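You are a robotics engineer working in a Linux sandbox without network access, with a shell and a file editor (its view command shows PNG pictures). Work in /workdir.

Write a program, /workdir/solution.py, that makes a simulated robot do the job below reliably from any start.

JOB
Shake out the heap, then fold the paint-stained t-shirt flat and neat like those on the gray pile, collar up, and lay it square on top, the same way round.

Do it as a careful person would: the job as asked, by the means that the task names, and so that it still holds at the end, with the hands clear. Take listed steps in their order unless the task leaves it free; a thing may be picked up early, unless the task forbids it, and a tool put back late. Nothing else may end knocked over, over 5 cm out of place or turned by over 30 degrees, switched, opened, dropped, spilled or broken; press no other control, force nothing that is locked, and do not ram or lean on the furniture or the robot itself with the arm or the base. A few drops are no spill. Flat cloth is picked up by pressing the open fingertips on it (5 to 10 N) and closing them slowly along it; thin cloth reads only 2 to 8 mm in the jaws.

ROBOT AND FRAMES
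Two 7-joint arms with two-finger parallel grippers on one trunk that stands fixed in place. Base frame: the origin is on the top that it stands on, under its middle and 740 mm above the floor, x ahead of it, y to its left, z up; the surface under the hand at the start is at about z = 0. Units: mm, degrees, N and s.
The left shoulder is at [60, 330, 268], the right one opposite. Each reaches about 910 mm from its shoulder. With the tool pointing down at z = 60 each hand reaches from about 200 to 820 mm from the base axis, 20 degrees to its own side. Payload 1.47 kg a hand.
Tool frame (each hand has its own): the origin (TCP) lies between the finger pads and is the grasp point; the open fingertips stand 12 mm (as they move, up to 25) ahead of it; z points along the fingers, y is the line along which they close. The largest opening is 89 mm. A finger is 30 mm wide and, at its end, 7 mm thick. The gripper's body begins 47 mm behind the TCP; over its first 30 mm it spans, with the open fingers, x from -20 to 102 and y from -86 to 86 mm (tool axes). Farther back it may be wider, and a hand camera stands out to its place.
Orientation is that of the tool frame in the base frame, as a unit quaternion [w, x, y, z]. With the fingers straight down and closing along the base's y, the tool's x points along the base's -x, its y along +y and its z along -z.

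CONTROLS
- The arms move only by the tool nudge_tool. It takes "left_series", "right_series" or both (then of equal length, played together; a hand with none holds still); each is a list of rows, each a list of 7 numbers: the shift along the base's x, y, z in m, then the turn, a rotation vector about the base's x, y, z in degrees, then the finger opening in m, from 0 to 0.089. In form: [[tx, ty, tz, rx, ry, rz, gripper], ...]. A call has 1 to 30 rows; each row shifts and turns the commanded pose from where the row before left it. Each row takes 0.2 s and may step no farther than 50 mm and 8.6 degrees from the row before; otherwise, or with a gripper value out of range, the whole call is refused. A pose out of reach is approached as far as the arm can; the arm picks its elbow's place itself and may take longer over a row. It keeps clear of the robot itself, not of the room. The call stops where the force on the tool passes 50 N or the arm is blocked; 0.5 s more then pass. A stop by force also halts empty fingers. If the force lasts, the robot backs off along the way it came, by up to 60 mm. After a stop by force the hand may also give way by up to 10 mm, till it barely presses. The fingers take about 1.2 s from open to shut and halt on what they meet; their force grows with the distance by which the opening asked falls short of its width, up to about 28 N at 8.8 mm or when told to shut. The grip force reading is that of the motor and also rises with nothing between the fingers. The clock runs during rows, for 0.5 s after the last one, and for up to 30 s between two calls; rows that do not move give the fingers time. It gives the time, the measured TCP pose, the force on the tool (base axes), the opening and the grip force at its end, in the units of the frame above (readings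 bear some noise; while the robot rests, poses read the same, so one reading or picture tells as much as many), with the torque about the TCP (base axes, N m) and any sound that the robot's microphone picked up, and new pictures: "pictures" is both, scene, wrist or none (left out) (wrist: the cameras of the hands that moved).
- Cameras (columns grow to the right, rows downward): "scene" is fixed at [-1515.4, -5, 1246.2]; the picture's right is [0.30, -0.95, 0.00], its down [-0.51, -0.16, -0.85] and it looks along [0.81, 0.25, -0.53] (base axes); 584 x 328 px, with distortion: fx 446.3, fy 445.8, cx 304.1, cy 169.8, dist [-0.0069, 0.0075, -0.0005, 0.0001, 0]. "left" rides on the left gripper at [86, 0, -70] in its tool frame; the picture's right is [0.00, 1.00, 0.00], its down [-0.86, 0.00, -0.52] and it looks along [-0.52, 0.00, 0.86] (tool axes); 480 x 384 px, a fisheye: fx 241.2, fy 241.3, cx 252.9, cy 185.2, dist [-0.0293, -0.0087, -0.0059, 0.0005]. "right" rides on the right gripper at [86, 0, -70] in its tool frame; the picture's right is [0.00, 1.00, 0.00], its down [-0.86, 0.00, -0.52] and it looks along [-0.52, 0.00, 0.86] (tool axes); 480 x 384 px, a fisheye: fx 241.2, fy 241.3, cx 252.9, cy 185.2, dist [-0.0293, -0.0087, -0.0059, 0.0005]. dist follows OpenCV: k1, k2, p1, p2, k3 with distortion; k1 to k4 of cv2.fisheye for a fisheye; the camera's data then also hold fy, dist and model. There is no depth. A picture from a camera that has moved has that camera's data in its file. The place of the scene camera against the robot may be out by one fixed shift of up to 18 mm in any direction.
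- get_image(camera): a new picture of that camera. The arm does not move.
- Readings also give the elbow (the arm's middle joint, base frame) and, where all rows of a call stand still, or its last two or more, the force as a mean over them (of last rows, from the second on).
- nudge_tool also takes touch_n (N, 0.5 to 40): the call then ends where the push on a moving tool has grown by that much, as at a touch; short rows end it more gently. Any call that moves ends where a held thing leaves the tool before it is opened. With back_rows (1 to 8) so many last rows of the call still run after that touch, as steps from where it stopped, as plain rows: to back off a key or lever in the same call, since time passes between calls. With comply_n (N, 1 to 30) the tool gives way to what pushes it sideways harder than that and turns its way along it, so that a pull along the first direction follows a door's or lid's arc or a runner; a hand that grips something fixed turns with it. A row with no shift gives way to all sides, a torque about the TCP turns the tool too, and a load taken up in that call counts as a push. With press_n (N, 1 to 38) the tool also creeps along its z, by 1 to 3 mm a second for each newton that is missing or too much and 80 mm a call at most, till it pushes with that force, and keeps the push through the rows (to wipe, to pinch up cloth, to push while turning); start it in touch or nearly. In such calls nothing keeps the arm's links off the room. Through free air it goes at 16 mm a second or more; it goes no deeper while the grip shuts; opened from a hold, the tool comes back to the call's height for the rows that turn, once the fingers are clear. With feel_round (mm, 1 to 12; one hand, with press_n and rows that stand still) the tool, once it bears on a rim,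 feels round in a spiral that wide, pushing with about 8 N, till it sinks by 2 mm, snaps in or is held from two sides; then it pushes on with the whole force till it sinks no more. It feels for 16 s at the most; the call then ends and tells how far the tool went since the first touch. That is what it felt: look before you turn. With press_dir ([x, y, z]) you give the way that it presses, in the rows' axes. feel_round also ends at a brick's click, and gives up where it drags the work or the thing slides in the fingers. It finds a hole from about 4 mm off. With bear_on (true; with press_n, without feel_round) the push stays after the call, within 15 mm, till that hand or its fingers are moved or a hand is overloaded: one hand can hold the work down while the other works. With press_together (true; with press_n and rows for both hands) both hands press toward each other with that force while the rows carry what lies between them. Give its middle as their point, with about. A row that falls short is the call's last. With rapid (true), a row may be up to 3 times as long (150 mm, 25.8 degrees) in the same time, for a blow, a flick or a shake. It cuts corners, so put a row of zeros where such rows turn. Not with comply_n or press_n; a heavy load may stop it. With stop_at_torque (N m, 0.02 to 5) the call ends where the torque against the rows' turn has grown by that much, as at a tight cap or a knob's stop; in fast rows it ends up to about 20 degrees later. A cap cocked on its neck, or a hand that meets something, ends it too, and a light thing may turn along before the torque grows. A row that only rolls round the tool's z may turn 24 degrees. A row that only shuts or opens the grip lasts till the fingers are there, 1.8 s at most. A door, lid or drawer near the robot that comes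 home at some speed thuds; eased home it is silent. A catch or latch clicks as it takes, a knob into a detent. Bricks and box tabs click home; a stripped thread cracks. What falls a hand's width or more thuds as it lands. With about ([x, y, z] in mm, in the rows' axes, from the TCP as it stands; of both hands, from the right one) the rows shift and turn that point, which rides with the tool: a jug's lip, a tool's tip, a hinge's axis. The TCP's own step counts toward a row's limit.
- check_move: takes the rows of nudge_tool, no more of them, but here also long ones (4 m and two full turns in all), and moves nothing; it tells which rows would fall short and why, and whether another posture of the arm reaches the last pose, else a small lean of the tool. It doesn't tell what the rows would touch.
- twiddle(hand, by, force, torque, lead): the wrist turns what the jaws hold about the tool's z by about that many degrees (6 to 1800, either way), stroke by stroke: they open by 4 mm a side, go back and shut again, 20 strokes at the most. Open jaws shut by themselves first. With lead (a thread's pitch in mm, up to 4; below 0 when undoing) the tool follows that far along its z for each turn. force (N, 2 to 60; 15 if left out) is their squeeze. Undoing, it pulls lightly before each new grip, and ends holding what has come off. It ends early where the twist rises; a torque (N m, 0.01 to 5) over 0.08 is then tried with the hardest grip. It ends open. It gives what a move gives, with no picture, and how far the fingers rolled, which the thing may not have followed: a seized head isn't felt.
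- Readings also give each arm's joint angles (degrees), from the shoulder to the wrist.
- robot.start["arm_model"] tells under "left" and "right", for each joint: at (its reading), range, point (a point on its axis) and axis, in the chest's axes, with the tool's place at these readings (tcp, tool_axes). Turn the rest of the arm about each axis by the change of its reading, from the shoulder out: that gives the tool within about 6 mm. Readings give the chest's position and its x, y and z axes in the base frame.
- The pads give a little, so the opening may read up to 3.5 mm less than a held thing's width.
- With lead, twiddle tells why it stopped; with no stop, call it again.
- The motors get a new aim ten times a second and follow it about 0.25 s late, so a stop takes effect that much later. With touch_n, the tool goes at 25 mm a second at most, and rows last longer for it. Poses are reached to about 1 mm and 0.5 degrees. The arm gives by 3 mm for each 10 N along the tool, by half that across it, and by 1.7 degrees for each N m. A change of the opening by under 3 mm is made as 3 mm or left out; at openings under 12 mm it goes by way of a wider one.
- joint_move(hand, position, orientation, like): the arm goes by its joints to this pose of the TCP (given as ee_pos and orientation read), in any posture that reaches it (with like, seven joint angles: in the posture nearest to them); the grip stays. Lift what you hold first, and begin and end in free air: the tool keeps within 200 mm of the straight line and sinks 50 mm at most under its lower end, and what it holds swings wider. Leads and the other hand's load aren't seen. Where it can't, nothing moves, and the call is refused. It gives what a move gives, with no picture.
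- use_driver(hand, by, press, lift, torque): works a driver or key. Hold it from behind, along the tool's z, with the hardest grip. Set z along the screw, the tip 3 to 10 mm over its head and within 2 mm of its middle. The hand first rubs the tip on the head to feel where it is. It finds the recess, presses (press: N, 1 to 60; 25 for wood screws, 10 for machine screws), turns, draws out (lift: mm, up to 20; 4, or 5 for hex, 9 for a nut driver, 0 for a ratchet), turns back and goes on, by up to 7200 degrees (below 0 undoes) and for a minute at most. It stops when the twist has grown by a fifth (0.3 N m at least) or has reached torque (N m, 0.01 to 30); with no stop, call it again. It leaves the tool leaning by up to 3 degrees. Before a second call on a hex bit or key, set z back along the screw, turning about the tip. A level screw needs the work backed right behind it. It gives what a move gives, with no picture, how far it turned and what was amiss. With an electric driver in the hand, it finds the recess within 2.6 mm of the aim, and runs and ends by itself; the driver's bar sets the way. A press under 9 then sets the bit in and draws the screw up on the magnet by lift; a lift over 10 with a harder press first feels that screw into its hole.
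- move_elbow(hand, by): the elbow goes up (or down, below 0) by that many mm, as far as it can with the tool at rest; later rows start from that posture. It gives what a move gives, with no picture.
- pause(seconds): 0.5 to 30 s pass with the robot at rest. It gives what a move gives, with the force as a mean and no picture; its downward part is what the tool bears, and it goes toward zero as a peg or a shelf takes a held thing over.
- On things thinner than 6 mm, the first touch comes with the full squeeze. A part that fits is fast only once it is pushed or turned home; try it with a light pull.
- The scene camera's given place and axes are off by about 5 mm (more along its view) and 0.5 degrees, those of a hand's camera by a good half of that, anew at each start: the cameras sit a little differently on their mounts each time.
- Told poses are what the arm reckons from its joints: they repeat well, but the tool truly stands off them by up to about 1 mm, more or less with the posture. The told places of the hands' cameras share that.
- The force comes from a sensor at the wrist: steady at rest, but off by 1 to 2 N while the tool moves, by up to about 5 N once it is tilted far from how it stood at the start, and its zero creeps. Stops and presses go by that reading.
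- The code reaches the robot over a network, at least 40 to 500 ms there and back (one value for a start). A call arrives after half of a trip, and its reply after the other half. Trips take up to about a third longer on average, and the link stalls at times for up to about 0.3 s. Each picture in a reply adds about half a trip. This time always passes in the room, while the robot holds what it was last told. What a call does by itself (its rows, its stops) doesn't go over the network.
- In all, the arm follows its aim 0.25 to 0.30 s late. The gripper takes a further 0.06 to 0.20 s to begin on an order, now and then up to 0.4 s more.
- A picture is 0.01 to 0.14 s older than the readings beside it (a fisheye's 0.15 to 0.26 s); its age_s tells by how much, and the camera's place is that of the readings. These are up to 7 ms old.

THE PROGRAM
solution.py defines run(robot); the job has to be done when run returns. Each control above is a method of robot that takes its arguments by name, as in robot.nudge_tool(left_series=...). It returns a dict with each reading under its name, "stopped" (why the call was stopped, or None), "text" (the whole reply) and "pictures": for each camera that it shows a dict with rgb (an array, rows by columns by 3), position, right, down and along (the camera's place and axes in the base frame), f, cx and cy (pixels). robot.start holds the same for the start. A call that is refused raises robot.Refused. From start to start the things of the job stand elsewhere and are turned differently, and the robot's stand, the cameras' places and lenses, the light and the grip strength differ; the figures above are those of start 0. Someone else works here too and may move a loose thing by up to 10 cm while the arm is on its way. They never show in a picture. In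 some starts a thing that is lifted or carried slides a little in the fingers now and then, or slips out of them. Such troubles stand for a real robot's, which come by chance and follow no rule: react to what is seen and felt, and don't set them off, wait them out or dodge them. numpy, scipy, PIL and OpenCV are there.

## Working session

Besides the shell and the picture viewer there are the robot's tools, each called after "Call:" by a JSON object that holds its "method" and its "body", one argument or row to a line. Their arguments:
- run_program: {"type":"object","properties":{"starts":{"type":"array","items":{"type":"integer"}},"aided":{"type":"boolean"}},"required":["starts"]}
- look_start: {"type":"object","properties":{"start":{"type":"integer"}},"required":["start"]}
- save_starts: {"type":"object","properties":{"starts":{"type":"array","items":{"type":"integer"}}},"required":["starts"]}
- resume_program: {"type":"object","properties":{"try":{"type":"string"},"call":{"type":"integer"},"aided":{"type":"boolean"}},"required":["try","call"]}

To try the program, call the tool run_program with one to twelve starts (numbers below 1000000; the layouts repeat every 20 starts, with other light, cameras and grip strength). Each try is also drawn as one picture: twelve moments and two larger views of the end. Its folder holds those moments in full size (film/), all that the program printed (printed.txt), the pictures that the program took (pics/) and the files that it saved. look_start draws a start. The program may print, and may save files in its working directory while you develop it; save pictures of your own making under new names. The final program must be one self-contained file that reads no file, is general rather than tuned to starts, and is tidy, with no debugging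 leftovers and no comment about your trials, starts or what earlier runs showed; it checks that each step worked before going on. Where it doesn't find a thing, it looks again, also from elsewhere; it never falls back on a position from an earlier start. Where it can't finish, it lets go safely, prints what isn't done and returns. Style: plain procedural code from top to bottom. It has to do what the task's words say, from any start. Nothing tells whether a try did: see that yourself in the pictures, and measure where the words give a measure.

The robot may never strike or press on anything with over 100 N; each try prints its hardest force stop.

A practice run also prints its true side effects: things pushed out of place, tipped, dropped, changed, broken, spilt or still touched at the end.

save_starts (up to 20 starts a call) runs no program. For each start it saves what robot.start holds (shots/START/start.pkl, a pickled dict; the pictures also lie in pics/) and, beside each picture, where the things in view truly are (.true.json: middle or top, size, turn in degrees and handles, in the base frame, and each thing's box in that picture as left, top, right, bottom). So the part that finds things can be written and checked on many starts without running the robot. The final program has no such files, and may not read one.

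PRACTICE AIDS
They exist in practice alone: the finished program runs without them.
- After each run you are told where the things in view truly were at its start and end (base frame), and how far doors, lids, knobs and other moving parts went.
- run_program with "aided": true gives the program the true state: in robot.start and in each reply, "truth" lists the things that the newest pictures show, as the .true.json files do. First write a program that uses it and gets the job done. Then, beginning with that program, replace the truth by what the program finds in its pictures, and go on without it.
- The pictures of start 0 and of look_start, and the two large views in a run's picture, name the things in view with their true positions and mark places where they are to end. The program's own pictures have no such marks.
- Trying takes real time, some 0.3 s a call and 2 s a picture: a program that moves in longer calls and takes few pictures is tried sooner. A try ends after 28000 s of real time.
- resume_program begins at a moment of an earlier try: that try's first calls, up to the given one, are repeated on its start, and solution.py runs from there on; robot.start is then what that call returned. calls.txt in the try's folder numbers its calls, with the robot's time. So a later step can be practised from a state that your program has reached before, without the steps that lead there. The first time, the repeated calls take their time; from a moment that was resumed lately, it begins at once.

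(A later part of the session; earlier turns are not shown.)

```bash
cd /workdir; cat lib.py arm.py
```

```text
"""Shake out the t-shirt, fold it and lay it on the pile.

A pose is [x, y, z of the fingertips, heading of the hand camera's side, lean toward x, lean toward y, grip].
A fit is the place of the flat shirt: [x, y of the hem's middle, bearing from hem to collar].
"""
import cv2
import numpy as np
from scipy.optimize import least_squares
from scipy.spatial.transform import Rotation as Rot

HANDS = ('left', 'right')
OTHER = {'left': 'right', 'right': 'left'}
SIDE = {'left': 1.0, 'right': -1.0}
SHOULDER = {hand: np.array([60.0, 330 * SIDE[hand], 268]) for hand in HANDS}
WALL = -500.0
MAST = np.array([[48.0, 0, 0], [-190, 0, 830]])
LEANS = np.array(sorted(((x, y) for x in np.arange(-100, 101, 2.5) for y in np.arange(-100, 101, 2.5)), key=np.linalg.norm))
S = {}


class Trouble(Exception):
    """A step did not work."""


# ---------------------------------------------------------------- poses

def unit(degrees):
    return np.array([np.cos(np.radians(degrees)), np.sin(np.radians(degrees))])


def bearing(vector):
    return float(np.degrees(np.arctan2(vector[1], vector[0])))


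def wrap(degrees, period=360.0):
    return (degrees + period / 2) % period - period / 2


def handy(hand, place):
    """The heading at which the wrist is in the middle of its range."""
    return bearing(np.asarray(place[:2]) - SHOULDER[hand][:2])


def tip(opening):
    """How far the fingertips stand ahead of the TCP."""
    return float(np.interp(opening, [0, 30, 50, 70, 89], [25, 24.5, 22, 18, 12]))


def turn_of(pose):
    return Rot.from_rotvec([pose[5], -pose[4], 0], degrees=True) * Rot.from_euler('zx', [-pose[3], 180], degrees=True)


def tcp_of(pose):
    return pose[:3] - turn_of(pose).apply([0, 0, tip(pose[6])])


def lean_for(hand, place, wanted=(0, 0)):
    """The lean nearest to the wanted one at which the arm is neither stretched nor cramped."""
    leans = LEANS + wanted
    size = np.radians(np.linalg.norm(leans, axis=1, keepdims=True))
    axes = np.hstack([np.radians(leans) * np.sinc(size / np.pi), -np.cos(size)])
    wrist = np.asarray(place) - SHOULDER[hand] - 272 * axes
    aside = wrist - axes * (wrist * axes).sum(1, keepdims=True)
    wrist -= 76 * aside / (np.linalg.norm(aside, axis=1, keepdims=True) + 1e-9)
    span, out = np.linalg.norm(wrist, axis=1), wrist[:, :2] @ unit(handy(hand, place))
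    amiss = np.maximum.reduce([span - 575, 175 - span, 120 - out])
    return leans[np.argmax(amiss <= max(0, amiss.min() + 4))]


def measured(hand):
    w, x, y, z = S['reply'][hand + '_orientation']
    return np.array(S['reply'][hand + '_ee_pos'], float), Rot.from_quat([x, y, z, w])


def joints(hand):
    return np.array(S['reply'][hand + '_joint angles'], float)


def width(hand):
    return S['reply'][hand + '_gripper_width']


def holds(hand):
    return S['pose'][hand][6] == 0 and width(hand) > 0.8


def take_readings(hand):
    """Let the measured pose be the commanded one."""
    place, turn = S['aim'][hand] = measured(hand)
    pose, z = S['pose'][hand], turn.apply([0, 0, 1])
    lean = np.degrees(np.arccos(np.clip(-z[2], -1, 1))) * unit(bearing(z))
    heading = bearing((Rot.from_rotvec([-lean[1], lean[0], 0], degrees=True) * turn).apply([1, 0, 0]))
    pose[:6] = [*place + tip(pose[6]) * z, pose[3] + wrap(heading - pose[3]), *lean]


def begin(robot):
    S.update(robot=robot, reply=robot.start, pose={}, aim={}, chest=np.array(robot.start['chest position'], float))
    S['arms'] = {h: {k: np.array(v, float) for k, v in robot.start['arm_model'][h].items()} for h in HANDS}
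    for hand in HANDS:
        S['arms'][hand]['axis'] /= np.linalg.norm(S['arms'][hand]['axis'], axis=1, keepdims=True)
        heading = handy(hand, measured(hand)[0]) + SIDE[hand] * joints(hand)[6]
        S['pose'][hand] = np.array([0, 0, 0, heading, 0, 0, 0 if width(hand) < 20 else width(hand)], float)
        take_readings(hand)
    dbg_begin(robot)  #D


# ---------------------------------------------------------------- keeping the elbows off the wall and the mast

def chain(hand, q):
    """Tool place and axes, and each joint's point and axis, at the joint angles q."""
    model = S['arms'][hand]
    turn, shift, points, axes = np.eye(3), S['chest'].copy(), [], []
    for point, axis, angle in zip(model['point'], model['axis'], np.radians(q - model['at'])):
        points.append(turn @ point + shift)
        axes.append(turn @ axis)
        own = cv2.Rodrigues(axis * angle)[0]
        shift = shift + turn @ (point - own @ point)
        turn = turn @ own
    return turn @ model['tcp'] + shift, turn @ model['tool_axes'].T, np.array(points), np.array(axes)


def solve(hand, q, pose, drift=0.0, rounds=2):
    """The least change of q that reaches the pose; drift swings the elbow round the line from shoulder to wrist."""
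    low, high = S['arms'][hand]['range'].T
    goal, aim = tcp_of(pose), turn_of(pose).as_matrix()
    for k in range(rounds):
        place, turn, points, axes = chain(hand, q)
        error = np.r_[goal - place, 300 * cv2.Rodrigues(aim @ turn.T)[0].ravel()]
        error *= min(1, 90 / (np.linalg.norm(error) + 1e-9))
        jacobian = np.vstack([np.cross(axes, place - points).T, 300 * axes.T])
        change = np.degrees(jacobian.T @ np.linalg.solve(jacobian @ jacobian.T + 400 * np.eye(6), error))
        if drift and k == 0:
            idle = np.linalg.svd(jacobian)[2][-1]
            swing = idle[:3] @ np.cross(axes[:3], points[3] - points[:3])
            change += drift * idle * -np.sign(swing @ np.cross(points[4] - points[0], points[3] - points[0]))
        q = np.clip(q + change, low, high)
    return q


def clearance(hand, q):
    """How far an arm's elbow, forearm and wrist stay from the wall and the mast, and its last joint from its stop."""
    _, _, points, axes = chain(hand, q)
    bulge = points[3] + 115 * SIDE[hand] * axes[3]
    beads = np.array([bulge, bulge + 0.4 * (points[4] - bulge), points[3], (points[3] + points[4]) / 2, points[4]])
    radii = np.array([35, 40, 60, 55, 85])
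    along = (MAST[1] - MAST[0]) / np.linalg.norm(MAST[1] - MAST[0])
    room = np.minimum(beads[:, 1] - WALL, np.linalg.norm(np.cross(beads - MAST[0], along), axis=1) - 25) - radii
    return min(room.min(), 2 * (S['arms'][hand]['range'][6, 1] - abs(q[6])))


def least_clearance(hand, q, poses):
    gap = np.inf
    for pose in poses[1:]:
        q = solve(hand, q, pose)
        gap = min(gap, clearance(hand, q))
    return gap


def keep_clear(hand, poses):
    """Swing the elbow aside first if these poses would bring the arm near the wall or the mast."""
    start = joints(hand)
    gap, postures = least_clearance(hand, start, poses), [start]
    if gap > 15:
        return
    before = gap  #D
    ways = {1: [start], -1: [start]}
    for _ in range(9):
        for way, line in ways.items():
            line.append(solve(hand, solve(hand, line[-1], poses[0], 7 * way), poses[0], 7 * way, 3))
            new = min(least_clearance(hand, line[-1], poses), clearance(hand, line[-1]))
            if new > gap + 3:
                gap, postures = new, line[:]
        if gap > 38:
            break
    if gap < 15: print('   TIGHT', hand, np.round([before, gap]), np.round(poses[0]), np.round(poses[-1]))  #D
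    if gap < -10:
        raise Trouble('the %s arm has no room' % hand)
    if len(postures) > 1:
        rises = np.diff([chain(hand, q)[2][3][2] for q in postures])
        if (rises > 3).all() or (rises < -3).all():
            S['reply'] = S['robot'].move_elbow(hand=hand, by=float(rises.sum()))
        else:
            place, turn = S['aim'][hand]
            S['reply'] = S['robot'].joint_move(hand=hand, position=place.tolist(), orientation=np.roll(turn.as_quat(), 1).tolist(), like=postures[-1].tolist())
        dbg_keep(S['reply'])  #D
        print('   swivel', hand, len(postures) - 1, np.round([before, gap]), np.round(rises), 'err', np.abs(joints(hand) - postures[-1]).max().round())  #D


# ---------------------------------------------------------------- moving

def at(place=None, heading=None, lean=None, grip=None, z=None, rows=1):
    """A waypoint. What is left out stays, but at a new place the hand stands upright if it can."""
    x, y, height = (None,) * 3 if place is None else (*place, None)[:3]
    if lean is None:
        lean = (None, None) if place is None else (0, 0)
    return np.array([x, y, height if z is None else z, heading, *lean, grip], float), rows


def poses_along(paths, step):
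    """The pose after each row for hands that go through their waypoints side by side."""
    poses = {hand: [S['pose'][hand]] for hand in paths}
    for k in range(max(map(len, paths.values()))):
        goals, rows = {}, 1
        for hand, path in paths.items():
            (given, least), here = path[k] if k < len(path) else at(), poses[hand][-1]
            goal = goals[hand] = np.where(np.isnan(given), here, given)
            if not np.isnan(given[:6]).all():
                goal[3] = np.clip(goal[3], handy(hand, goal) - 160, handy(hand, goal) + 160)
                goal[4:6] = lean_for(hand, goal[:3], goal[4:6])
            rows = max(rows, least, int(np.ceil(max(np.linalg.norm(goal[:3] - here[:3]) / step, np.linalg.norm(goal[3:6] - here[3:6]) / 14))))
        for hand in paths:
            poses[hand] += list(np.linspace(poses[hand][-1], goals[hand], rows + 1)[1:])
    return poses


def row_to(hand, pose):
    place, turn = S['aim'][hand]
    shift, spin = tcp_of(pose) - place, (turn_of(pose) * turn.inv()).as_rotvec(degrees=True)
    shift *= min(1, 149.5 / (np.linalg.norm(shift) + 1e-9))
    spin *= min(1, 25.6 / (np.linalg.norm(spin) + 1e-9))
    if np.linalg.norm(shift) < 0.02 and np.linalg.norm(spin) < 0.01:
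        shift, spin = np.zeros(3), np.zeros(3)
    S['pose'][hand], S['aim'][hand] = pose.copy(), (place + shift, Rot.from_rotvec(spin, degrees=True) * turn)
    return [*map(float, shift / 1000), *map(float, spin), float(np.clip(pose[6], 0, 89)) / 1000]


def move(paths, step=80.0):
    """Take the hands through their waypoints, at most step mm in a row."""
    poses = poses_along(paths, step)
    for hand in paths:
        keep_clear(hand, poses[hand])
    for first in range(1, len(poses[hand]), 30):
        grips = {h: S['pose'][h][6] for h in paths}
        series = {h + '_series': [row_to(h, pose) for pose in poses[h][first:first + 30]] for h in paths}
        reply = S['reply'] = S['robot'].nudge_tool(rapid=True, **series)
        dbg_keep(reply)  #D
        if reply['stopped'] or 'out of reach' in reply['text']:
            dbg_off()  #D
            for h in paths:
                S['pose'][h][6] = width(h) if width(h) > 20 or grips[h] else 0
                take_readings(h)
            raise Trouble(reply['stopped'] or 'a hand fell short')


def move_holding(paths, step=80.0):
    move(paths, step)
    if not all(holds(hand) for hand in paths):
        raise Trouble('the shirt slipped out')


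def both(*pairs):
    """Paths for both hands from (left, right) pairs of waypoints."""
    return {hand: [pair[k] for pair in pairs] for k, hand in enumerate(HANDS)}


def shake(hands, stroke, times):
    paths = {}
    for hand in hands:
        place, lean = S['pose'][hand][:3], S['pose'][hand][4:6]
        paths[hand] = [at(place + stroke, lean=lean), at(), at(place, lean=lean), at()] * times + [at()]
    move_holding(paths, 145)


def fingers_at(point, level, heading, lean, opening):
    """A waypoint at which the fingers' lowest edge is at that level."""
    axes = turn_of([0, 0, 0, heading, *lean]).as_matrix()
    return at((*point, level + 13 * abs(axes[2, 0]) + (opening / 2 + 3) * abs(axes[2, 1])), heading, lean, opening)


def pinch_path(hand, point, heading, opening=60.0, level=0.0, outward=(0, 0), lean=(0, 0), above=120.0):
    """Press the open fingertips on the cloth and close them along it. With outward, the inner finger stays at the point."""
    lean = lean_for(hand, (*point, level + 5), lean)

    def fingers(gap, height=0.0):
        return fingers_at(point + np.multiply(outward, gap / 2), level + height, heading, lean, gap)
    return [fingers(opening, h) for h in (above, 30, 8, 0, 0)] + [fingers(gap) for gap in np.linspace(opening, 0, 6)[1:]] + [at()]


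def release_path(hand, level, away):
    """Let go of an edge that has been set down, and leave upward and along away, so that it falls that way."""
    place, heading, lean = S['pose'][hand][:2], S['pose'][hand][3], S['pose'][hand][4:6]
    steps = [(6, 0, 12), (12, 0, 24), (18, 0, 36), (18, 0, 36), (40, 14, 36), (60, 110, 36)]
    return [fingers_at(place + shift * np.asarray(away), level + rise, heading, lean, gap) for shift, rise, gap in steps]
```

```bash
cd /workdir; cat job.py
```

```text
# ---------------------------------------------------------------- shaking out

STAND = {'left': (430, 130, 480), 'right': (430, -270, 480)}


def stand_at(place, heading=0.0):
    """Waypoints to a place from which the hand's camera overlooks the table."""
    return [at(place, heading, 12 * unit(heading), 60), at()]


def first_look():
    """Find the pile, and the paint spots on the table, which are not to be taken for cloth."""
    for place in ((400, 330, 490), (400, 470, 560), (330, 250, 560)):
        move({'left': stand_at(place), 'right': stand_at((400, -100, 490))})
        pic = shot('left')
        S['pile'] = find_pile(pic)
        if S['pile'] is not None:
            break
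    else:
        raise Trouble('the pile was not found')
    print('pile', np.round(S['pile']))  #D
    spots, large = np.zeros(GX.shape, bool), np.zeros(GX.shape, bool)
    for pic in (pic, shot('right')):
        gray = not_wood(*top_view(pic)) & ~pile_shadow(pic, 4)
        spots |= gray
        for piece in pieces(gray, 4000):
            large |= piece
    S['spots'] = morph(spots & ~morph(large, cv2.MORPH_DILATE, 10), cv2.MORPH_DILATE, 6)


def within_reach(hand):
    """Where on the table that hand can pinch, however it is turned."""
    near_pile = morph(polygon(box_corners(S['pile'])), cv2.MORPH_DILATE, 45)
    roomy = (np.hypot(GX - 60, np.abs(GY) - 330) > 200) & (GX > 190) & (GX < 636) & (GY > -365)
    return (np.hypot(GX - 60, GY - SHOULDER[hand][1]) < 825) & roomy & TABLE & ~near_pile


def tip_of(hand, cloth, direction, inset):
    """The point nearest to the cloth's farthest tip that the hand can pinch, and a heading for that."""
    points, good = points_of(morph(cloth, cv2.MORPH_OPEN, 6)), points_of(morph(cloth, cv2.MORPH_ERODE, 8) & within_reach(hand))
    if not len(good):
        raise Trouble('no cloth within reach of the %s hand' % hand)
    end = points[np.argmax(points @ unit(direction))]
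    along = bearing(end - points[np.linalg.norm(points - end, axis=1) < 60].mean(0))
    point = good[np.argmin(np.linalg.norm(good - end + inset * unit(along), axis=1))]
    off = wrap(along - handy(hand, point), 180)
    upright = np.linalg.norm(lean_for(hand, (*point, 0))) < 15
    return point, handy(hand, point) + upright * np.sign(off) * max(0, abs(off) - 35)


def pinch_tip(hand, direction, zone=TABLE, z=8.0):
    """Pinch the tip of the shirt that lies farthest in that direction; the hand starts where it overlooks it."""
    stand = S['pose'][hand].copy()
    for attempt in range(3):
        view = look([hand], z)
        point, heading = tip_of(hand, view['cloth'] & zone, direction, 22 + 10 * attempt)
        dbg_draw(view, 'tip', [point])  #D
        move({hand: pinch_path(hand, point, heading, level=-attempt, above=160)})
        dbg_log('pinched')  #D
        if holds(hand):
            return
        move({hand: [at(grip=60, rows=2), at(z=160)] + stand_at(stand[:3], stand[3])})
    raise Trouble('the %s hand gets no hold' % hand)


def hang_and_shake(hand):
    heading, y = -35 * SIDE[hand], 60 * SIDE[hand]
    move_holding({hand: [at(z=130), at((440, y, 540), heading), at((460, y, 830))]})
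    shake([hand], (0, -60, -80), 2)


def take_two_tips():
    """Hang the shirt from any point, then from its lowest tip, and take the tip that is lowest then with the other hand."""
    move({'left': stand_at((400, 250, 490)), 'right': stand_at((400, -140, 490))})
    cloth = look(z=20)['cloth']
    if not cloth.any():
        raise Trouble('the shirt was not found')
    hand = max(HANDS, key=lambda h: (cloth & within_reach(h)).sum() * (3 if h == 'left' else 1))
    if hand == 'left':
        move({'left': stand_at((400, 100, 490)), 'right': [at((500, -350, 620), 0, (40, 0))]})
    else:
        move({'left': stand_at((400, 350, 480))})
    pinch_tip(hand, 0, z=20)
    hang_and_shake(hand)
    move_holding({hand: [at((460, -270, 230), handy(hand, (460, -270))), at((450, -300, 90))]})
    if hand == 'left':
        move({'left': [at(grip=60, rows=2), at(z=200), at((420, 50, 380)), at((400, 330, 480), 0)], 'right': [at()] * 3 + stand_at((430, -160, 480))})
    else:
        move({'right': [at(grip=60, rows=2), at(z=200)] + stand_at((430, -160, 480))})
    pinch_tip('right', 90)
    hang_and_shake('right')
    move({'right': [at((480, -340, 430), 0), at(z=345)], 'left': [at()] + stand_at((400, 100, 490), -20)})
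    pinch_tip('left', 90)


def gap_between():
    return np.linalg.norm(S['pose']['left'][:3] - S['pose']['right'][:3])


def spread_and_shake():
    """Lift the shirt with both hands, draw it taut between them and shake it."""
    gap = max(gap_between() - 10, 220)

    def pair(x, z):
        return at((x, gap - 370, z), 80), at((x, -370, z), 35)
    rise = tuple(at(z=max(S['pose'][hand][2], 120)) for hand in HANDS) if gap < 300 else (at(), at())
    move_holding(both(rise, pair(540, 480), pair(600, 680), (at(), at())))
    slack, pull = S['reply']['right_wrist_force'][1], 0.0
    while pull < 1.6 and gap < 700:
        gap += 45 if pull < 0.6 else 20
        move_holding({'left': [pair(600, 680)[0]]})
        pull = S['reply']['right_wrist_force'][1] - slack
        dbg_log('gap %.0f pull %.1f' % (gap, pull))  #D
    gap -= 5 * max(0, pull - 1.6)
    move_holding({'left': [pair(600, 680)[0]]})
    shake(HANDS, (0, 0, -100), 2)
    dbg_scene()  #D


def lay_across():
    """Draw the hanging shirt over the table toward the robot, still holding it."""
    y = S['pose']['left'][1]
    pairs = [(at((x, y, z), lean=(lean, 0)), at((x + more, -370, z), lean=(lean, 0))) for x, z, more, lean in ((690, 450, 0, 0), (300, 240, 30, 10))]
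    move_holding(both(*pairs, (at(), at())), 65)
    return look()


def draw_in(view):
    """Raise the hands till the shirt's far end is well on the table."""
    for _ in range(3):
        far = GX[view['cloth']].max(initial=0)
        if far < 640:
            break
        rise = 100 if far > 655 else 50
        move_holding({hand: [at(z=S['pose'][hand][2] + rise), at()] for hand in HANDS}, 50)
        view = look()
    return view


def take_far_corner(hand, direction):
    """One hand lets go and takes a corner at the shirt's far end, while the other keeps its hold."""
    stand = stand_at((450, -20, 480), -15) if hand == 'left' else stand_at((450, -110, 480), 10)
    move({hand: [at(z=150), at(grip=60, rows=2), at(z=260)] + stand, OTHER[hand]: [at(z=150)]})
    pinch_tip(hand, direction, GX > 380, 3.0)


def shake_out():
    """Go from corner to corner till the left hand has a sleeve, and the right one the hem on that side."""
    take_two_tips()
    turns = []
    for _ in range(7):
        spread_and_shake()
        narrow = gap_between() < 545
        view = lay_sideways(gap_between()) if narrow else lay_across()
        axis = ribs(view, GX > 400)
        if narrow and axis is not None and abs(axis - 105) < 25:
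            zone = across(layout()) > 90
            (fit, amiss), (_, reverse) = (fit_shirt(view, zone, axis + turn + np.arange(-6, 7, 3)) for turn in (0, 180))
            print('   held fit', np.round(fit), amiss, reverse)  #D
            dbg_draw(view, 'held', lines=[on_shirt(fit, OUTLINE)])  #D
            if amiss < min(8000, reverse):
                return view
        dbg_draw(view, 'laid')  #D
        draw_in(view)
        if axis is not None and abs(wrap(axis - 20 * narrow, 180)) < 27:
            turns.append(('right', 50))
        else:
            turns.append(('right', 0) if turns[-2:] == [('left', 0)] * 2 else ('left', 0))
        print('   turn', turns[-1])  #D
        take_far_corner(*turns[-1])
    raise Trouble('the shirt does not open out')


# ---------------------------------------------------------------- folding

HEM, SLEEVE = np.array([196.0, 26]), np.array([285.0, 482])
STEP = SLEEVE[0] - HEM[0]
FOLD = 141.0
SKEW = {'left': 0.0, 'right': -32.0}


def layout():
    """Where the shirt is folded: between the wall and the pile, the collar toward the pile."""
    return np.array([420.0, np.clip(box_corners(S['pile'])[1:3, 1].mean() - 645, -445, -390), 102])


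def across(fit):
    """For each cell of the map, how far it lies beyond the shirt's middle line."""
    return in_pattern(fit, np.dstack([GX, GY]))[..., 0]


def side_pair(fit, gap, u, z, slope, lean=0.0):
    """Waypoints for the hands that hold one side: the hem at u across and z high, the sleeve further along the cloth's slope."""
    du, dz = STEP * unit(slope)
    sleeve, hem = on_shirt(fit, [(u + du, HEM[1] + np.sqrt(max(gap, 150) ** 2 - STEP ** 2)), (u, HEM[1])])
    lean = lean * unit(fit[2] - 90)
    return at((*sleeve, z + dz), fit[2], lean), at((*hem, z), fit[2] + SKEW['right'], lean + off_the_wall(fit, hem))


def off_the_wall(fit, place):
    return -np.interp(place[1], [-450, -370], [20, 0]) * unit(fit[2])


def lay_sideways(gap):
    """Draw the shirt, which hangs from one side, over the table's far edge toward the robot, still holding it."""
    fit = layout()
    outside = np.array([725, fit[1] + 30, 90])
    pairs = [side_pair(outside, gap, 0, 540, 90), side_pair(outside, gap, 0, 380, 90), side_pair(fit, gap, 130, 290, 105), side_pair(fit, gap, -70, 212, 112, 12)]
    move_holding(both(*pairs, (at(), at())), 55)
    return look()


def fold_over(fit, gap, line, start):
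    """Carry the held side over a line along the shirt, from the slope start on; set it down and stand back."""
    side = np.sign(line)
    flap = HEM[0] - abs(line)
    pairs = []
    for angle in np.arange(start, 181, 30):
        share = angle / 180
        u, z = line + side * (flap * unit(angle)[0] + 8 * share), 0.85 * flap * unit(angle)[1] + 8 + 10 * share
        pairs.append(side_pair(fit, gap, u, z, angle if side > 0 else 180 - angle, side * 30 * share ** 2))
    move_holding(both(*pairs), 40)
    dbg_log('folded')  #D
    away = -side * unit(fit[2] - 90)
    move({hand: release_path(hand, 10, away) + stand_at(STAND[hand]) for hand in HANDS})


def look_flat():
    """The shirt as it lies with its near side folded, and the fit of the rest."""
    view = look()
    axis = ribs(view, GX > 350)
    fit, amiss = fit_shirt(view, across(layout()) > -40, np.arange(-8, 9, 4) + (layout()[2] if axis is None else axis))
    print('   flat fit', np.round(fit), amiss, 'stains', stains(view))  #D
    dbg_draw(view, 'flat', lines=[on_shirt(fit, OUTLINE)])  #D
    if amiss > 15000 or abs(fit[2] - layout()[2]) > 25:
        raise Trouble('the shirt does not lie flat')
    return view, fit


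def pinch_far_side(fit):
    """Pinch the far sleeve and the far corner of the hem; the fit is returned as it was last seen."""
    for attempt in range(3):
        outward, paths = unit(fit[2] - 90), {}
        for hand, point in zip(HANDS, on_shirt(fit, [SLEEVE, HEM])):
            if point[0] > 640:
                raise Trouble('the shirt lies too far out')
            paths[hand] = pinch_path(hand, point, fit[2] + SKEW[hand], min(55, 668 - point[0]), -1 - attempt, unit(fit[2] + SKEW[hand] - 90))
        move(paths)
        dbg_log('far side')  #D
        if all(map(holds, HANDS)):
            return fit
        move({hand: release_path(hand, 3, outward) + stand_at(STAND[hand]) for hand in HANDS})
        fit = look_flat()[1]
    raise Trouble('no hold on the far side')


def near_edge(view, fit):
    """How far across the near fold lies, in slices from hem to shoulder."""
    u, v = in_pattern(fit, points_of(view['cloth'])).T
    return np.array([u[np.abs(v - middle) < 20].min(initial=0) for middle in np.linspace(60, 520, 8)])


def fold_sides(view):
    """Turn the shirt over till it lies on its face, folding the near side in as it is laid down; then fold the far side in."""
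    gap, fit, exact = gap_between(), layout(), False
    for _ in range(5):
        face_up = stains(view) > 300
        print('   stains held', stains(view))  #D
        fold_over(fit, gap, -FOLD, 90)
        view, fit = look_flat()
        dbg_scene()  #D
        edge = near_edge(view, fit)
        print('   edge', np.round(edge), 'exact', exact, 'face up', face_up)  #D
        fit = pinch_far_side(fit)
        gap = np.linalg.norm(SLEEVE - HEM)
        if exact and not face_up and np.abs(edge + FOLD).max() < 40:
            fold_over(fit, gap, np.median(edge) + 2 * FOLD, 30)
            return fit
        high = np.array([600, layout()[1] + 30, 90])
        move_holding(both(side_pair(fit, gap, 170, 100, 70), side_pair(high, gap, -60, 400, 90), side_pair(high, gap, 0, 620, 90)))
        shake(HANDS, (0, 0, -90), 1)
        dbg_scene()  #D
        view, exact = lay_sideways(gap), True
        fit, amiss = fit_shirt(view, across(layout()) > 90, layout()[2] + np.arange(-12, 13, 4))
        print('   held fit', np.round(fit), amiss, 'layout', layout())  #D
        dbg_draw(view, 'held', lines=[on_shirt(fit, OUTLINE)])  #D
        if amiss > 8000 or np.linalg.norm(on_shirt(fit, [SLEEVE, HEM]) - on_shirt(layout(), [SLEEVE, HEM]), axis=1).max() > 60:
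            fit, exact = layout(), False
    raise Trouble('the sides do not fold straight')


# ---------------------------------------------------------------- stacking

def pinch_shoulders(fit):
    """Pinch both shoulders of the folded strip through all layers; returns how much cloth is between the fingers and the hem."""
    for attempt in range(3):
        view = look(z=8)
        u, v = in_pattern(fit, points_of(view['cloth'])).T
        low, high = np.percentile(u[(v > 420) & (v < 550)], [0.5, 99.5])
        places = [(x, v[np.abs(u - x) < 12].max() - 32) for x in (low + 24, high - 24)]
        print('   strip', np.round([low, high, v.min(), v.max()]), np.round(places))  #D
        dbg_draw(view, 'strip', on_shirt(fit, places), [on_shirt(fit, OUTLINE)])  #D
        dbg_scene()  #D
        move({'left': stand_at((S['pile'][0] - 50, S['pile'][1], 490))})
        pile = find_pile(shot('left'))
        S['pile'] = S['pile'] if pile is None else pile
        print('   pile', pile)  #D
        S['reply'] = S['robot'].move_elbow(hand='right', by=150)
        dbg_keep(S['reply'])  #D
        move({hand: pinch_path(hand, point, fit[2] - 90, 46, -1 - attempt, unit(fit[2]), above=150) for hand, point in zip(HANDS, on_shirt(fit, places))})
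        dbg_log('shoulders')  #D
        if all(map(holds, HANDS)):
            return np.mean(places, 0)[1] - np.percentile(v, 0.5)
        move({hand: release_path(hand, 6, unit(fit[2])) + stand_at(STAND[hand]) for hand in HANDS})
    raise Trouble('no hold on the shoulders')


def stack(fit):
    """Lift the strip by its shoulders, lay its hem on the pile going outward, and the rest on top coming back."""
    hang = pinch_shoulders(fit)
    gap, pile = gap_between(), S['pile']
    middle = (S['pose']['left'][:2] + S['pose']['right'][:2]) / 2

    def pair(middle, axis, z):
        return tuple(at((*middle + SIDE[hand] * gap / 2 * unit(axis + 90), z), axis - 90) for hand in HANDS)

    def on_pile(along, z):
        while np.linalg.norm(pair(pile[:2] + along * unit(pile[2]), pile[2], z + PILE_TOP)[1][0][:3] - SHOULDER['right']) > 912:
            along -= 2
        return pair(pile[:2] + along * unit(pile[2]), pile[2], z + PILE_TOP)
    length = 366.0
    top = length - 40
    hem = length / 2 - (hang - top - 10)
    back = -unit(fit[2])
    lift = [pair(middle + 25 * back, fit[2], 90), pair(middle + 60 * back + [60, 0], fit[2] - 14, 340), pair(middle + 70 * back + [100, 0], 55, hang + 70)]
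    move_holding(both(*lift, pair(np.array([420.0, 230]), pile[2] + 10, hang + 90), on_pile(hem - 20, hang + 35), (at(rows=5), at())), 45)
    dbg_log('hanging')  #D
    dbg_scene()  #D
    far = length / 2 - 25
    outward = [on_pile(along, hang - (along - hem) - 4) for along in np.linspace(hem, far, 4)]
    move_holding(both(*outward, on_pile(far, top - 25)), 30)
    dbg_log('hem down')  #D
    dbg_scene()  #D
    end = length / 2 - top
    move_holding(both(on_pile(60, top - 100), on_pile(end + 45, 80), on_pile(end, 14)), 35)
    dbg_log('top down')  #D
    dbg_scene()  #D
    move({hand: release_path(hand, PILE_TOP + 12, -0.6 * unit(pile[2])) for hand in HANDS})
    move({'left': [at((*pile[:2] + [0, 60], 300))] + stand_at((pile[0] - 50, pile[1], 490)), 'right': [at((400, 120, 300), 0)] + stand_at(STAND['right'])})
    dbg_end()  #D


def put_down():
    """Whatever is held is set down on the middle of the table, and both hands stand back."""
    for _ in range(3):
        try:
            move({hand: [at(z=max(S['pose'][hand][2], 200))] for hand in HANDS}, 40)
            held = [hand for hand in HANDS if holds(hand)]
            if held:
                places = {hand: (380, -100 + SIDE[hand] * (110 if len(held) == 2 else 0)) for hand in held}
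                paths = {hand: [at(z=500), at((*places[hand], 500), 0), at(z=100)] for hand in held}
                move({hand: paths.get(hand, [at((430, 300 * SIDE[hand], 480), 0)]) for hand in HANDS}, 60)
            move({hand: [at(grip=60, rows=2), at(z=300)] + stand_at(STAND[hand]) for hand in HANDS})
            return
        except (Trouble, S['robot'].Refused):
            continue


def run(robot):
    begin(robot)
    first_look()
    for attempt in range(2):
        try:
            stack(fold_sides(shake_out()))
            return
        except (Trouble, robot.Refused) as trouble:
            print('Starting over:', trouble)
            dbg_scene()  #D
            if S['reply']['t'] > 130: return  #D
            put_down()
    print('Not done: the shirt is not folded on the pile.')
```

```bash
cd /workdir; cat see.py fit.py dbg.py
```

```text
# ---------------------------------------------------------------- seeing

CELL = 2.0
PILE_TOP = 48.0
FAR, NEAR, LEFT, RIGHT = 700.0, 60.0, 780.0, -520.0
GX, GY = np.meshgrid(np.arange(FAR, NEAR, -CELL), np.arange(LEFT, RIGHT, -CELL), indexing='ij')
TABLE = (GX < 664) & (GY > -478) & (GY < 738) & ~((GX < 250) & (GY > 605))


def cell_of(points):
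    points = np.asarray(points, float)
    return np.stack([(LEFT - points[..., 1]) / CELL, (FAR - points[..., 0]) / CELL], -1)


def place_of(cells):
    cells = np.asarray(cells, float)
    return np.stack([FAR - cells[..., 1] * CELL, LEFT - cells[..., 0] * CELL], -1)


def disc(radius):
    size = 2 * int(round(radius / CELL)) + 1
    return cv2.getStructuringElement(cv2.MORPH_ELLIPSE, (size, size))


def morph(mask, how, radius):
    return cv2.morphologyEx(mask.astype(np.uint8), how, disc(radius)) > 0


def polygon(points):
    mask = np.zeros(GX.shape, np.uint8)
    cv2.fillPoly(mask, [np.round(cell_of(points) * 8).astype(np.int32)], 1, shift=3)
    return mask > 0


def project(pic, points):
    """Pixels of points in a fisheye picture, and their angles from its axis."""
    d = (points - np.array(pic['position'])) @ np.array([pic['right'], pic['down'], pic['along']]).T
    across = np.hypot(d[..., 0], d[..., 1]) + 1e-9
    angle = np.arctan2(across, d[..., 2])
    scale = angle * np.polyval(list(pic['dist'])[::-1] + [1], np.minimum(angle, 1.3) ** 2) / across
    return pic['f'] * scale * d[..., 0] + pic['cx'], pic['fy'] * scale * d[..., 1] + pic['cy'], angle


def robot_pixels(pic, hand):
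    """Where the robot itself may show in the picture of that hand's camera."""
    mask = np.zeros(pic['rgb'].shape[:2], np.uint8)
    mask[312:] = 1
    place, turned = measured(hand)
    half = width(hand) / 2
    for side in (-1, 1):
        corners = [(x, side * y, z) for x in (-17, 17) for y, z in ((half - 3, tip(2 * half) + 3), (half + 10, tip(2 * half) + 3), (half - 3, -45), (half + 22, -20), (half + 48, -45))]
        u, v, _ = project(pic, place + turned.apply(corners))
        cv2.fillConvexPoly(mask, cv2.convexHull(np.c_[u, v].astype(np.int32)), 1)
    mask = cv2.dilate(mask, np.ones((7, 7), np.uint8))
    limbs = [((40, 0, 0), (30, 0, 100), 55), (*MAST, 30)]
    for h in HANDS:
        tcp, turn, points, axes = chain(h, joints(h))
        limbs += [(points[0] * [1, 1, 0], points[0], 72), (points[0], points[3], 95)]
        if h != hand:
            body = tcp - 85 * turn[:, 2] + 30 * turn[:, 0]
            limbs += [(points[3], points[4], 125), (points[4], body, 95), (body, tcp - 15 * turn[:, 2], 45 + width(h) / 2)]
    for a, b, radius in limbs:
        beads = np.linspace(a, b, 12)
        for u, v, angle, distance in zip(*project(pic, beads), np.linalg.norm(beads - pic['position'], axis=1)):
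            if angle < 1.5 and distance > radius:
                cv2.circle(mask, (int(u), int(v)), int(pic['f'] * np.arcsin(radius / distance) * 1.1), 1, -1)
    return mask


def top_view(pic, z=0.0):
    """The picture as a map of the level z, and where that map is good."""
    u, v, angle = project(pic, np.dstack([GX, GY, np.full_like(GX, z)]))
    u, v = u.astype(np.float32), v.astype(np.float32)
    image = cv2.remap(pic['rgb'].astype(np.float32), u, v, cv2.INTER_LINEAR)
    hidden = cv2.remap(pic['robot'], u, v, cv2.INTER_NEAREST, borderValue=1) > 0
    return image, ~hidden & (angle < 0.97) & (v > 2)


def not_wood(image, seen):
    """What lacks the table's brown."""
    tone = np.log(cv2.GaussianBlur(image, (0, 0), 1.0) + 4)
    brown = 0.5 * tone[..., 0] + tone[..., 1] - 1.5 * tone[..., 2]
    values = brown[seen & TABLE]
    wood = np.median(values[values > np.percentile(values, 96) - 0.15])
    return (brown < wood - 0.22) & seen & TABLE


def pieces(mask, least):
    """The connected parts of at least that area (mm2), holes filled, largest first."""
    contours = [c for c in cv2.findContours(mask.astype(np.uint8), cv2.RETR_EXTERNAL, cv2.CHAIN_APPROX_NONE)[0] if cv2.contourArea(c) * CELL ** 2 >= least]
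    return [cv2.drawContours(np.zeros(GX.shape, np.uint8), [c], -1, 1, -1) > 0 for c in sorted(contours, key=cv2.contourArea, reverse=True)]


def shot(hand):
    reply = S['robot'].get_image(camera=hand)
    dbg_keep(reply)  #D
    pic = reply['pictures'][hand]
    pic['robot'] = robot_pixels(pic, hand)
    return pic


def points_of(mask):
    return np.c_[GX[mask], GY[mask]]


def box_corners(box):
    """Corners of a box [x, y, bearing, length, width]."""
    return box[:2] + np.array([[1, 1], [1, -1], [-1, -1], [-1, 1]]) * box[3:] / 2 @ np.array([unit(box[2]), unit(box[2] + 90)])


def find_pile(pic):
    """The box round the pile's top, its bearing pointing away from the robot."""
    view, seen = top_view(pic, PILE_TOP)
    for piece in pieces(morph(not_wood(view, seen), cv2.MORPH_OPEN, 36), 70000):
        corners = cv2.boxPoints(cv2.minAreaRect(points_of(piece).astype(np.float32))).astype(float)
        short, long = sorted([corners[1] - corners[0], corners[2] - corners[1]], key=np.linalg.norm)
        box = np.array([*corners.mean(0), wrap(bearing(long), 180), np.linalg.norm(long), np.linalg.norm(short)])
        if 320 < box[3] < 420 and 250 < box[4] < 330:
            return box
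    return None


def pile_shadow(pic, margin=12):
    """The part of the table's map that the pile covers or hides."""
    eye = np.array(pic['position'])
    corners = box_corners(S['pile'])
    spread = np.vstack([corners, eye[:2] + (corners - eye[:2]) * eye[2] / (eye[2] - PILE_TOP)])
    return morph(polygon(cv2.convexHull(spread.astype(np.float32))[:, 0]), cv2.MORPH_DILATE, margin)


def see_shirt(pics, z=3.0):
    """Maps of the shirt on the table from these pictures: image, cloth, and where the answer is known."""
    image, gray, known = np.zeros(GX.shape + (3,), np.float32), np.zeros(GX.shape, bool), np.zeros(GX.shape, bool)
    slant = np.full(GX.shape, np.inf)
    for pic in pics:
        view, seen = top_view(pic, z)
        x, y, height = pic['position']
        mine, other = np.hypot(GX - x, GY - y) / height, not_wood(view, seen)
        free = seen & TABLE & ~pile_shadow(pic)
        if (other & free).sum() > 500:
            view *= 150 / np.median(view[other & free], 0)
        new = free & (mine < slant)
        image[new | (seen & ~known)], gray[new], slant[new] = view[new | (seen & ~known)], other[new], mine[new]
        known |= new
    spots = S['spots'] & known
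    known &= ~spots
    share = cv2.GaussianBlur((gray & known).astype(np.float32), (0, 0), 6) / (cv2.GaussianBlur(known.astype(np.float32), (0, 0), 6) + 1e-6)
    found = pieces(morph(gray & (known | (spots & (share > 0.5))), cv2.MORPH_OPEN, 4), 2500)
    found = [f for f in found if morph(f, cv2.MORPH_ERODE, 14).any()]
    cloth = np.any(found, 0) if found else np.zeros(GX.shape, bool)
    return dict(image=image, cloth=cloth, known=known)


def look(hands=HANDS, z=3.0):
    return see_shirt([shot(hand) for hand in hands], z)


def ribs(view, zone):
    """The bearing of the knit's ribs, which run from hem to collar; None where the cloth is too crumpled to show them."""
    inside = morph(view['cloth'] & zone, cv2.MORPH_ERODE, 10).astype(np.float32)
    tone = np.log(view['image'].sum(2) + 12)
    fine = np.clip(tone - cv2.GaussianBlur(tone, (0, 0), 2.5), -0.02, 0.02) * cv2.GaussianBlur(inside, (0, 0), 2)
    power = cv2.GaussianBlur(np.fft.fftshift(np.abs(np.fft.fft2(fine, (768, 768))) ** 2).astype(np.float32), (0, 0), 2)
    across, waves = unit(np.arange(180.0)), 768 * CELL / np.arange(10, 16, 0.2)
    polar = cv2.remap(power, np.float32(384 + np.outer(across[0], waves)), np.float32(384 - np.outer(across[1], waves)), cv2.INTER_LINEAR)
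    strength = (polar / (np.median(polar, 0) + 1e-9)).max(1)
    print('   ribs', strength.argmax(), round(float(strength.max())))  #D
    return float(strength.argmax()) if strength.max() > 60 else None


# ---------------------------------------------------------------- the shirt's pattern

HALF = [(0, 0), (232, 0), (232, 405), (277, 381), (360, 492), (215, 565), (90, 600), (50, 585), (0, 580)]
OUTLINE = np.array(HALF + [(-u, v) for u, v in HALF[-2:0:-1]], float)


def on_shirt(fit, points):
    """Table places of points (across, from the hem up) of the shirt's pattern; across grows to the right of its axis."""
    points = np.asarray(points, float)
    return fit[:2] + points[..., :1] * unit(fit[2] - 90) + points[..., 1:] * unit(fit[2])


def in_pattern(fit, points):
    return (np.asarray(points, float) - fit[:2]) @ np.array([unit(fit[2] - 90), unit(fit[2])]).T


def gaps_to(outline, points):
    """Distances of points from a closed outline."""
    edges = np.roll(outline, -1, 0) - outline
    offsets = points[:, None] - outline
    share = np.clip((offsets * edges).sum(2) / (edges ** 2).sum(1), 0, 1)
    return np.linalg.norm(offsets - share[..., None] * edges, axis=2).min(1)


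def rim_of(view, zone):
    """Points of the cloth's rim that are well inside the zone."""
    cells = np.vstack([c[:, 0] for c in cv2.findContours(view['cloth'].astype(np.uint8), cv2.RETR_EXTERNAL, cv2.CHAIN_APPROX_NONE)[0]])
    return place_of(cells[morph(zone, cv2.MORPH_ERODE, 4)[cells[:, 1], cells[:, 0]]])


def fit_shirt(view, zone, angles=range(0, 360, 4)):
    """Where the flat pattern matches the cloth in the zone: [x, y of the hem's middle, axis], and the area amiss."""
    zone = zone & view['known']
    votes = cv2.resize(((2.0 * view['cloth'] - 1) * zone).astype(np.float32), None, fx=0.25, fy=0.25, interpolation=cv2.INTER_AREA)
    votes, best = np.pad(votes, 80), (-np.inf,)
    for angle in angles:
        shape = on_shirt(np.array([0, 0, angle]), OUTLINE - [0, 330])
        stamp = cv2.fillPoly(np.zeros((105, 105), np.uint8), [np.round((52 - shape[:, ::-1] / (4 * CELL)) * 8).astype(np.int32)], 1, shift=3)
        _, score, _, corner = cv2.minMaxLoc(cv2.matchTemplate(votes, stamp.astype(np.float32), cv2.TM_CCORR))
        best = max(best, (score, angle, corner))
    fit = np.r_[place_of((np.array(best[2]) - 28) * 4 + 1.5) - 330 * unit(best[1]), best[1]]
    rim = rim_of(view, zone)[::3]
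    if len(rim) > 10:
        fit = least_squares(lambda f: gaps_to(OUTLINE, in_pattern(f, rim)), fit, loss='cauchy', f_scale=5, x_scale=[1, 1, 0.2], max_nfev=25).x
    pattern = polygon(on_shirt(fit, OUTLINE))
    amiss = zone & ((view['cloth'] & ~morph(pattern, cv2.MORPH_DILATE, 14)) | (~view['cloth'] & morph(pattern, cv2.MORPH_ERODE, 14)))
    return fit, amiss.sum() * CELL ** 2


def stains(view):
    """The area of paint on the cloth's upper side."""
    inside = morph(view['cloth'], cv2.MORPH_ERODE, 16)
    tone = np.log(cv2.GaussianBlur(view['image'], (0, 0), 1.0) + 4)
    hue = tone - tone.mean(2, keepdims=True)
    return (morph(inside & (np.linalg.norm(hue - np.median(hue[inside], 0), axis=2) > 0.13), cv2.MORPH_OPEN, 2)).sum() * CELL ** 2




import time, json
_print = print


def print(*a, **k):
    with open('out.txt', 'a') as f:
        _print(*a, file=f)


def dbg_begin(robot):
    S.update(t0=time.time(), calls=-1)
    dbg_keep(robot.start)


def dbg_log(tag=''):
    r = S['reply']
    print('%s #%d t=%.1f wall=%.0f' % (tag, S['calls'], r['t'], time.time() - S['t0']), *[
        '| %s %s w=%.1f ff=%.0f F=%s' % (h[0], np.round(S['pose'][h][:3]).astype(int).tolist(), width(h), r[h + '_finger_force'], np.round(r[h + '_wrist_force'], 1).tolist()) for h in HANDS])


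def dbg_keep(reply):
    S['calls'] += 1
    with open('log.jsonl', 'a') as f:
        f.write(json.dumps(dict({k: v for k, v in reply.items() if k != 'pictures'}, call=S['calls'], shots=list(reply.get('pictures') or []), pose={h: S['pose'][h].tolist() for h in HANDS}), default=str) + '\n')
    for t in reply.get('truth', []):
        if 'paint' in t['name'] and reply.get('pictures'):
            new = np.array(t['own_corners'] + [t['neck']], float)
            if 'shown' not in S or np.abs(new - S['shown']).max() > 4:
                a, b, c = new[:3, :2]
                print('   truth #%d' % S['calls'], np.round(new).astype(int).tolist(), 'open', t['lies_open'], 'top', t['top_z'], 'up' if (b - a)[0] * (c - b)[1] > (b - a)[1] * (c - b)[0] else 'down')
            S['truth'], S['shown'] = t, new


def dbg_off():
    dbg_log('   OFF')
    print([l for l in S['reply']['text'].split('\n') if 'reach' in l or 'stop' in l])


def dbg_scene():
    dbg_keep(S['robot'].get_image(camera='scene'))


def dbg_end():
    dbg_log('done')
    dbg_scene()
    pic = shot('left')
    image, seen = top_view(pic, PILE_TOP + 10)
    dbg_draw(dict(image=image, known=seen, cloth=np.zeros(GX.shape, bool)), 'end', lines=[box_corners(S['pile'])])


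def dbg_draw(view, name, marks=(), lines=()):
    im = np.clip(view['image'] * 1.25, 0, 255).astype(np.uint8)
    cv2.drawContours(im, cv2.findContours(view['cloth'].astype(np.uint8), cv2.RETR_EXTERNAL, cv2.CHAIN_APPROX_NONE)[0], -1, (0, 255, 0), 1)
    for p in marks:
        cv2.circle(im, tuple(int(v) for v in cell_of(p[:2])), 4, (255, 0, 0), -1)
    for l in lines:
        cv2.polylines(im, [np.round(cell_of(l)).astype(np.int32)], True, (255, 255, 0), 1)
    if 'truth' in S:
        for p, t in zip(S['truth']['own_corners'] + [S['truth']['neck']], 'HHSSN'):
            cv2.putText(im, t, tuple(int(v) for v in cell_of(p[:2]) + [-4, 4]), 0, 0.4, (0, 0, 255) if p[2] < 60 else (0, 255, 255), 1)
    cv2.imwrite('d%03d_%s.png' % (S['calls'], name), im[:, :, ::-1])
```

```bash
cd /workdir; cat dry.py f2.py; sed -n 1,200p fake.py
```

```text
def dry_setup(script, pile=None, lifted=0):
    """Scripted perception, for runs without cloth."""
    global look, holds, ribs, fit_shirt, stains, dbg_draw, dbg_scene, dbg_end, near_edge, pinch_path, find_pile, shot, tip_of
    real_tip, real_pinch = tip_of, pinch_path
    it = {k: iter(v) for k, v in script.items()}
    def look(hands=HANDS, z=3):
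        fit = layout()
        cloth = polygon(on_shirt(fit, [(-141, 0), (141, 0), (141, 585), (90, 600), (-90, 600), (-141, 585)]))
        return dict(cloth=cloth, known=TABLE, image=np.zeros(GX.shape + (3,), np.float32))
    def tip_of(hand, cloth, direction, inset):
        p = np.array(next(it['tips']), float)
        return real_tip(hand, polygon([p, p - 150 * unit(direction + 35), p - 150 * unit(direction - 35)]), direction, inset)
    holds = lambda hand: True
    ribs = lambda view, zone: next(it['ribs'])
    fit_shirt = lambda view, zone, angles: (layout(), 0 if abs(angles[0] - 100) < 60 else 9000)
    stains = lambda view: next(it['stains']) if sys._getframe(1).f_lineno == FACE_LINE else 0
    dbg_draw = dbg_scene = lambda *a, **k: None
    dbg_end = lambda: dbg_log('done')
    near_edge = lambda view, fit: np.full(8, -141.0)
    def pinch_path(hand, point, heading, opening=60.0, level=0.0, *a, **k):
        return real_pinch(hand, point, heading, opening, level + (lifted if np.hypot(point[0] - 230, point[1] - 40) < 200 else 0), *a, **k)
    if pile is not None:
        find_pile, shot = (lambda pic: np.array(pile, float)), (lambda hand: None)
        S['pile'] = np.array(pile, float)


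import sys
FACE_LINE = next(i + 1 for i, l in enumerate(open(__file__)) if l.strip().startswith('face_up = ' + 'stains'))
import fake, numpy as np, sys, json
sol=fake.load(); S=sol.S; st=int(sys.argv[1])
F=fake.Fake(sol,st)
T=json.load(open('shots/%d/pics/000_scene.true.json'%st))['things']; t=max((t for t in T if 'folded' in t['name']),key=lambda t:t['centre'][2])
sol.begin(F); print(S['pose'])
sol.dry_setup(dict(tips=[(360,60),(440,-70),(440,-100),(590,-230),(620,180)],ribs=[45,0,102]+[102]*9,stains=[900,0]),[*t['centre'][:2],t['yaw']-90,366,286])
sol.move({'left': sol.stand_at((400,330,490)), 'right': sol.stand_at((400, -100, 490))})
if len(sys.argv)>2:
    F.say=False
tauts=iter([650,600,450]); sp=sol.spread_and_shake
def sp2(): F.taut=next(tauts); sp()
sol.spread_and_shake=sp2
fit=sol.fold_sides(sol.shake_out()) if len(sys.argv)<3 else sol.layout()
F.say=True
sol.stack(fit)
"""Kinematic stand-in: runs rows through my IK model and reports misses and clearances."""
import pickle, numpy as np, importlib, sys
from scipy.spatial.transform import Rotation as Rot
def seg(a,b,c,d):
    t=np.linspace(0,1,12)[:,None]
    return np.linalg.norm((a+(b-a)*t)[:,None]-(c+(d-c)*t)[None],axis=2).min()
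class Fake:
    class Refused(Exception): pass
    def __init__(s,sol,start=0):
        s.sol=sol; s.start=pickle.load(open('/workdir/shots/%d/start.pkl'%start,'rb')); s.t=0
        s.q={h:np.array(s.start[h+'_joint angles'],float) for h in sol.HANDS}
        s.p={h:np.array(s.start[h+'_ee_pos'],float) for h in sol.HANDS}
        s.R={h:Rot.from_quat(np.roll(s.start[h+'_orientation'],-1)) for h in sol.HANDS}
        s.w={h:89. for h in sol.HANDS}; s.say=True; s.taut=470
    def ik(s,h,n=8):
        sol=s.sol; q=s.q[h]; lo,hi=sol.S['arms'][h]['range'].T; Rm=s.R[h].as_matrix()
        for _ in range(n):
            c,T,P,A=sol.chain(h,q)
            e=np.r_[s.p[h]-c,300*Rot.from_matrix(Rm@T.T).as_rotvec()]
            if np.linalg.norm(e)<0.3: break
            J=np.vstack([np.cross(A,c-P).T,300*A.T]); en=e*min(1,50/np.linalg.norm(e))
            for k in range(2):
                dq=np.degrees(J.T@np.linalg.solve(J@J.T+400*np.eye(6),en))
                bad=(q+dq<lo)|(q+dq>hi)
                if not bad.any(): break
                J[:,bad]=0
            q=np.clip(q+dq,lo,hi)
        v=np.abs(q-s.q[h]).max(); s.q[h]=q
        return np.linalg.norm(e),v
    def limbs(s,h):
        c,T,P,A=s.sol.chain(h,s.q[h]); z=T[:,2]; x=T[:,0]; y=T[:,1]; o=35+s.w[h]*.4
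        return [(P[0],P[3],60),(P[3],P[4],60),(P[3]+115*A[3]*s.sol.SIDE[h],P[4],38),(P[4],P[6],50),(P[6],c-90*z,45),(c-70*z-o*y,c-70*z+o*y,22),(c-70*z,c-70*z+80*x,28),(c-50*z,c+10*z,15+s.w[h]/2)]
    def reply(s):
        r=dict(t=s.t,stopped=None,text='',pictures={})
        for h in s.q:
            c,T,P,A=s.sol.chain(h,s.q[h]); ok=np.linalg.norm(c-s.p[h])<3
            r.update({h+'_ee_pos':(s.p[h] if ok else c).tolist(),h+'_orientation':np.roll(s.R[h].as_quat(),1).tolist(),h+'_joint angles':s.q[h].tolist(),h+'_gripper_width':max(s.w[h],4.3),h+'_finger_force':0,h+'_wrist_force':[0,max(0,0.2*(np.linalg.norm(s.p['left']-s.p['right'])-s.taut)),0],h+'_elbow':P[3].tolist()})
        return r
    def nudge_tool(s,left_series=None,right_series=None,**k):
        ser={h:v for h,v in (('left',left_series),('right',right_series)) if v}
        n=len(list(ser.values())[0]); miss={h:0 for h in ser}; sp={h:0 for h in ser}; arms=wall=mast=base=cramp=j7=1e9
        for i in range(n):
            for h,v in ser.items():
                s.p[h]=s.p[h]+np.array(v[i][:3])*1000; s.R[h]=Rot.from_rotvec(v[i][3:6],degrees=True)*s.R[h]; s.w[h]=v[i][6]*1000
                e,dv=s.ik(h); miss[h]=max(miss[h],e); sp[h]=max(sp[h],dv)
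            L,R=s.limbs('left'),s.limbs('right')
            cramp=min(cramp,*[np.linalg.norm(l[0][0]-l[1][1]) for l in (L,R)]); j7=min(j7,*[175-abs(s.q[h][6]) for h in s.q])
            arms=min(arms,min(seg(a,b,c,d)-r1-r2 for a,b,r1 in L for c,d,r2 in R))
            wall=min(wall,s.sol.clearance('right',s.q['right']),min(min(a[1],b[1])-r+500 for a,b,r in R[3:]+L[3:]))
            mast=min(mast,min(seg(a,b,*s.sol.MAST)-r-22 for a,b,r in L+R))
            base=min(base,min(seg(a,b,np.array([60,y,0]),np.array([60,y,290]))-r-65 for a,b,r in L[3:]+R[3:] for y in (330,-330)))
        s.t+=n*.2+.7
        if s.say: print('t=%.1f rows=%d'%(s.t,n),*['%s %s miss=%.0f v=%.0f'%(h[0],np.round(s.p[h]).astype(int).tolist(),miss[h],sp[h]) for h in ser],'arms=%.0f wall=%.0f mast=%.0f base=%.0f cramp=%.0f j7=%.0f'%(arms,wall,mast,base,cramp,j7), '  <<<<' if max(miss.values())>3 or min(arms,wall,mast,base,cramp-145,j7+7)<10 else '')
        return s.reply()
    def joint_move(s,hand,like,**k):
        s.q[hand]=np.array(like); s.ik(hand); s.t+=1.5; return s.reply()
    def move_elbow(s,hand,by):
        sol=s.sol; Z=lambda q:sol.chain(hand,q)[2][3][2]; z=Z(s.q[hand])+by; P=sol.S['pose'][hand]
        way=max((1,-1),key=lambda w:Z(sol.solve(hand,s.q[hand],P,w))*np.sign(by))
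        for _ in range(200):
            if (Z(s.q[hand])-z)*np.sign(by)>=0: break
            n=sol.solve(hand,s.q[hand],P,way)
            if (Z(n)-Z(s.q[hand]))*np.sign(by)<0: break
            s.q[hand]=n
        s.t+=1.5; return s.reply()
def load():
    import solution as sol
    sol.dbg_keep=lambda r:None; sol.dbg_log=lambda t='':print('   --',t); sol.print=print
    return sol
```

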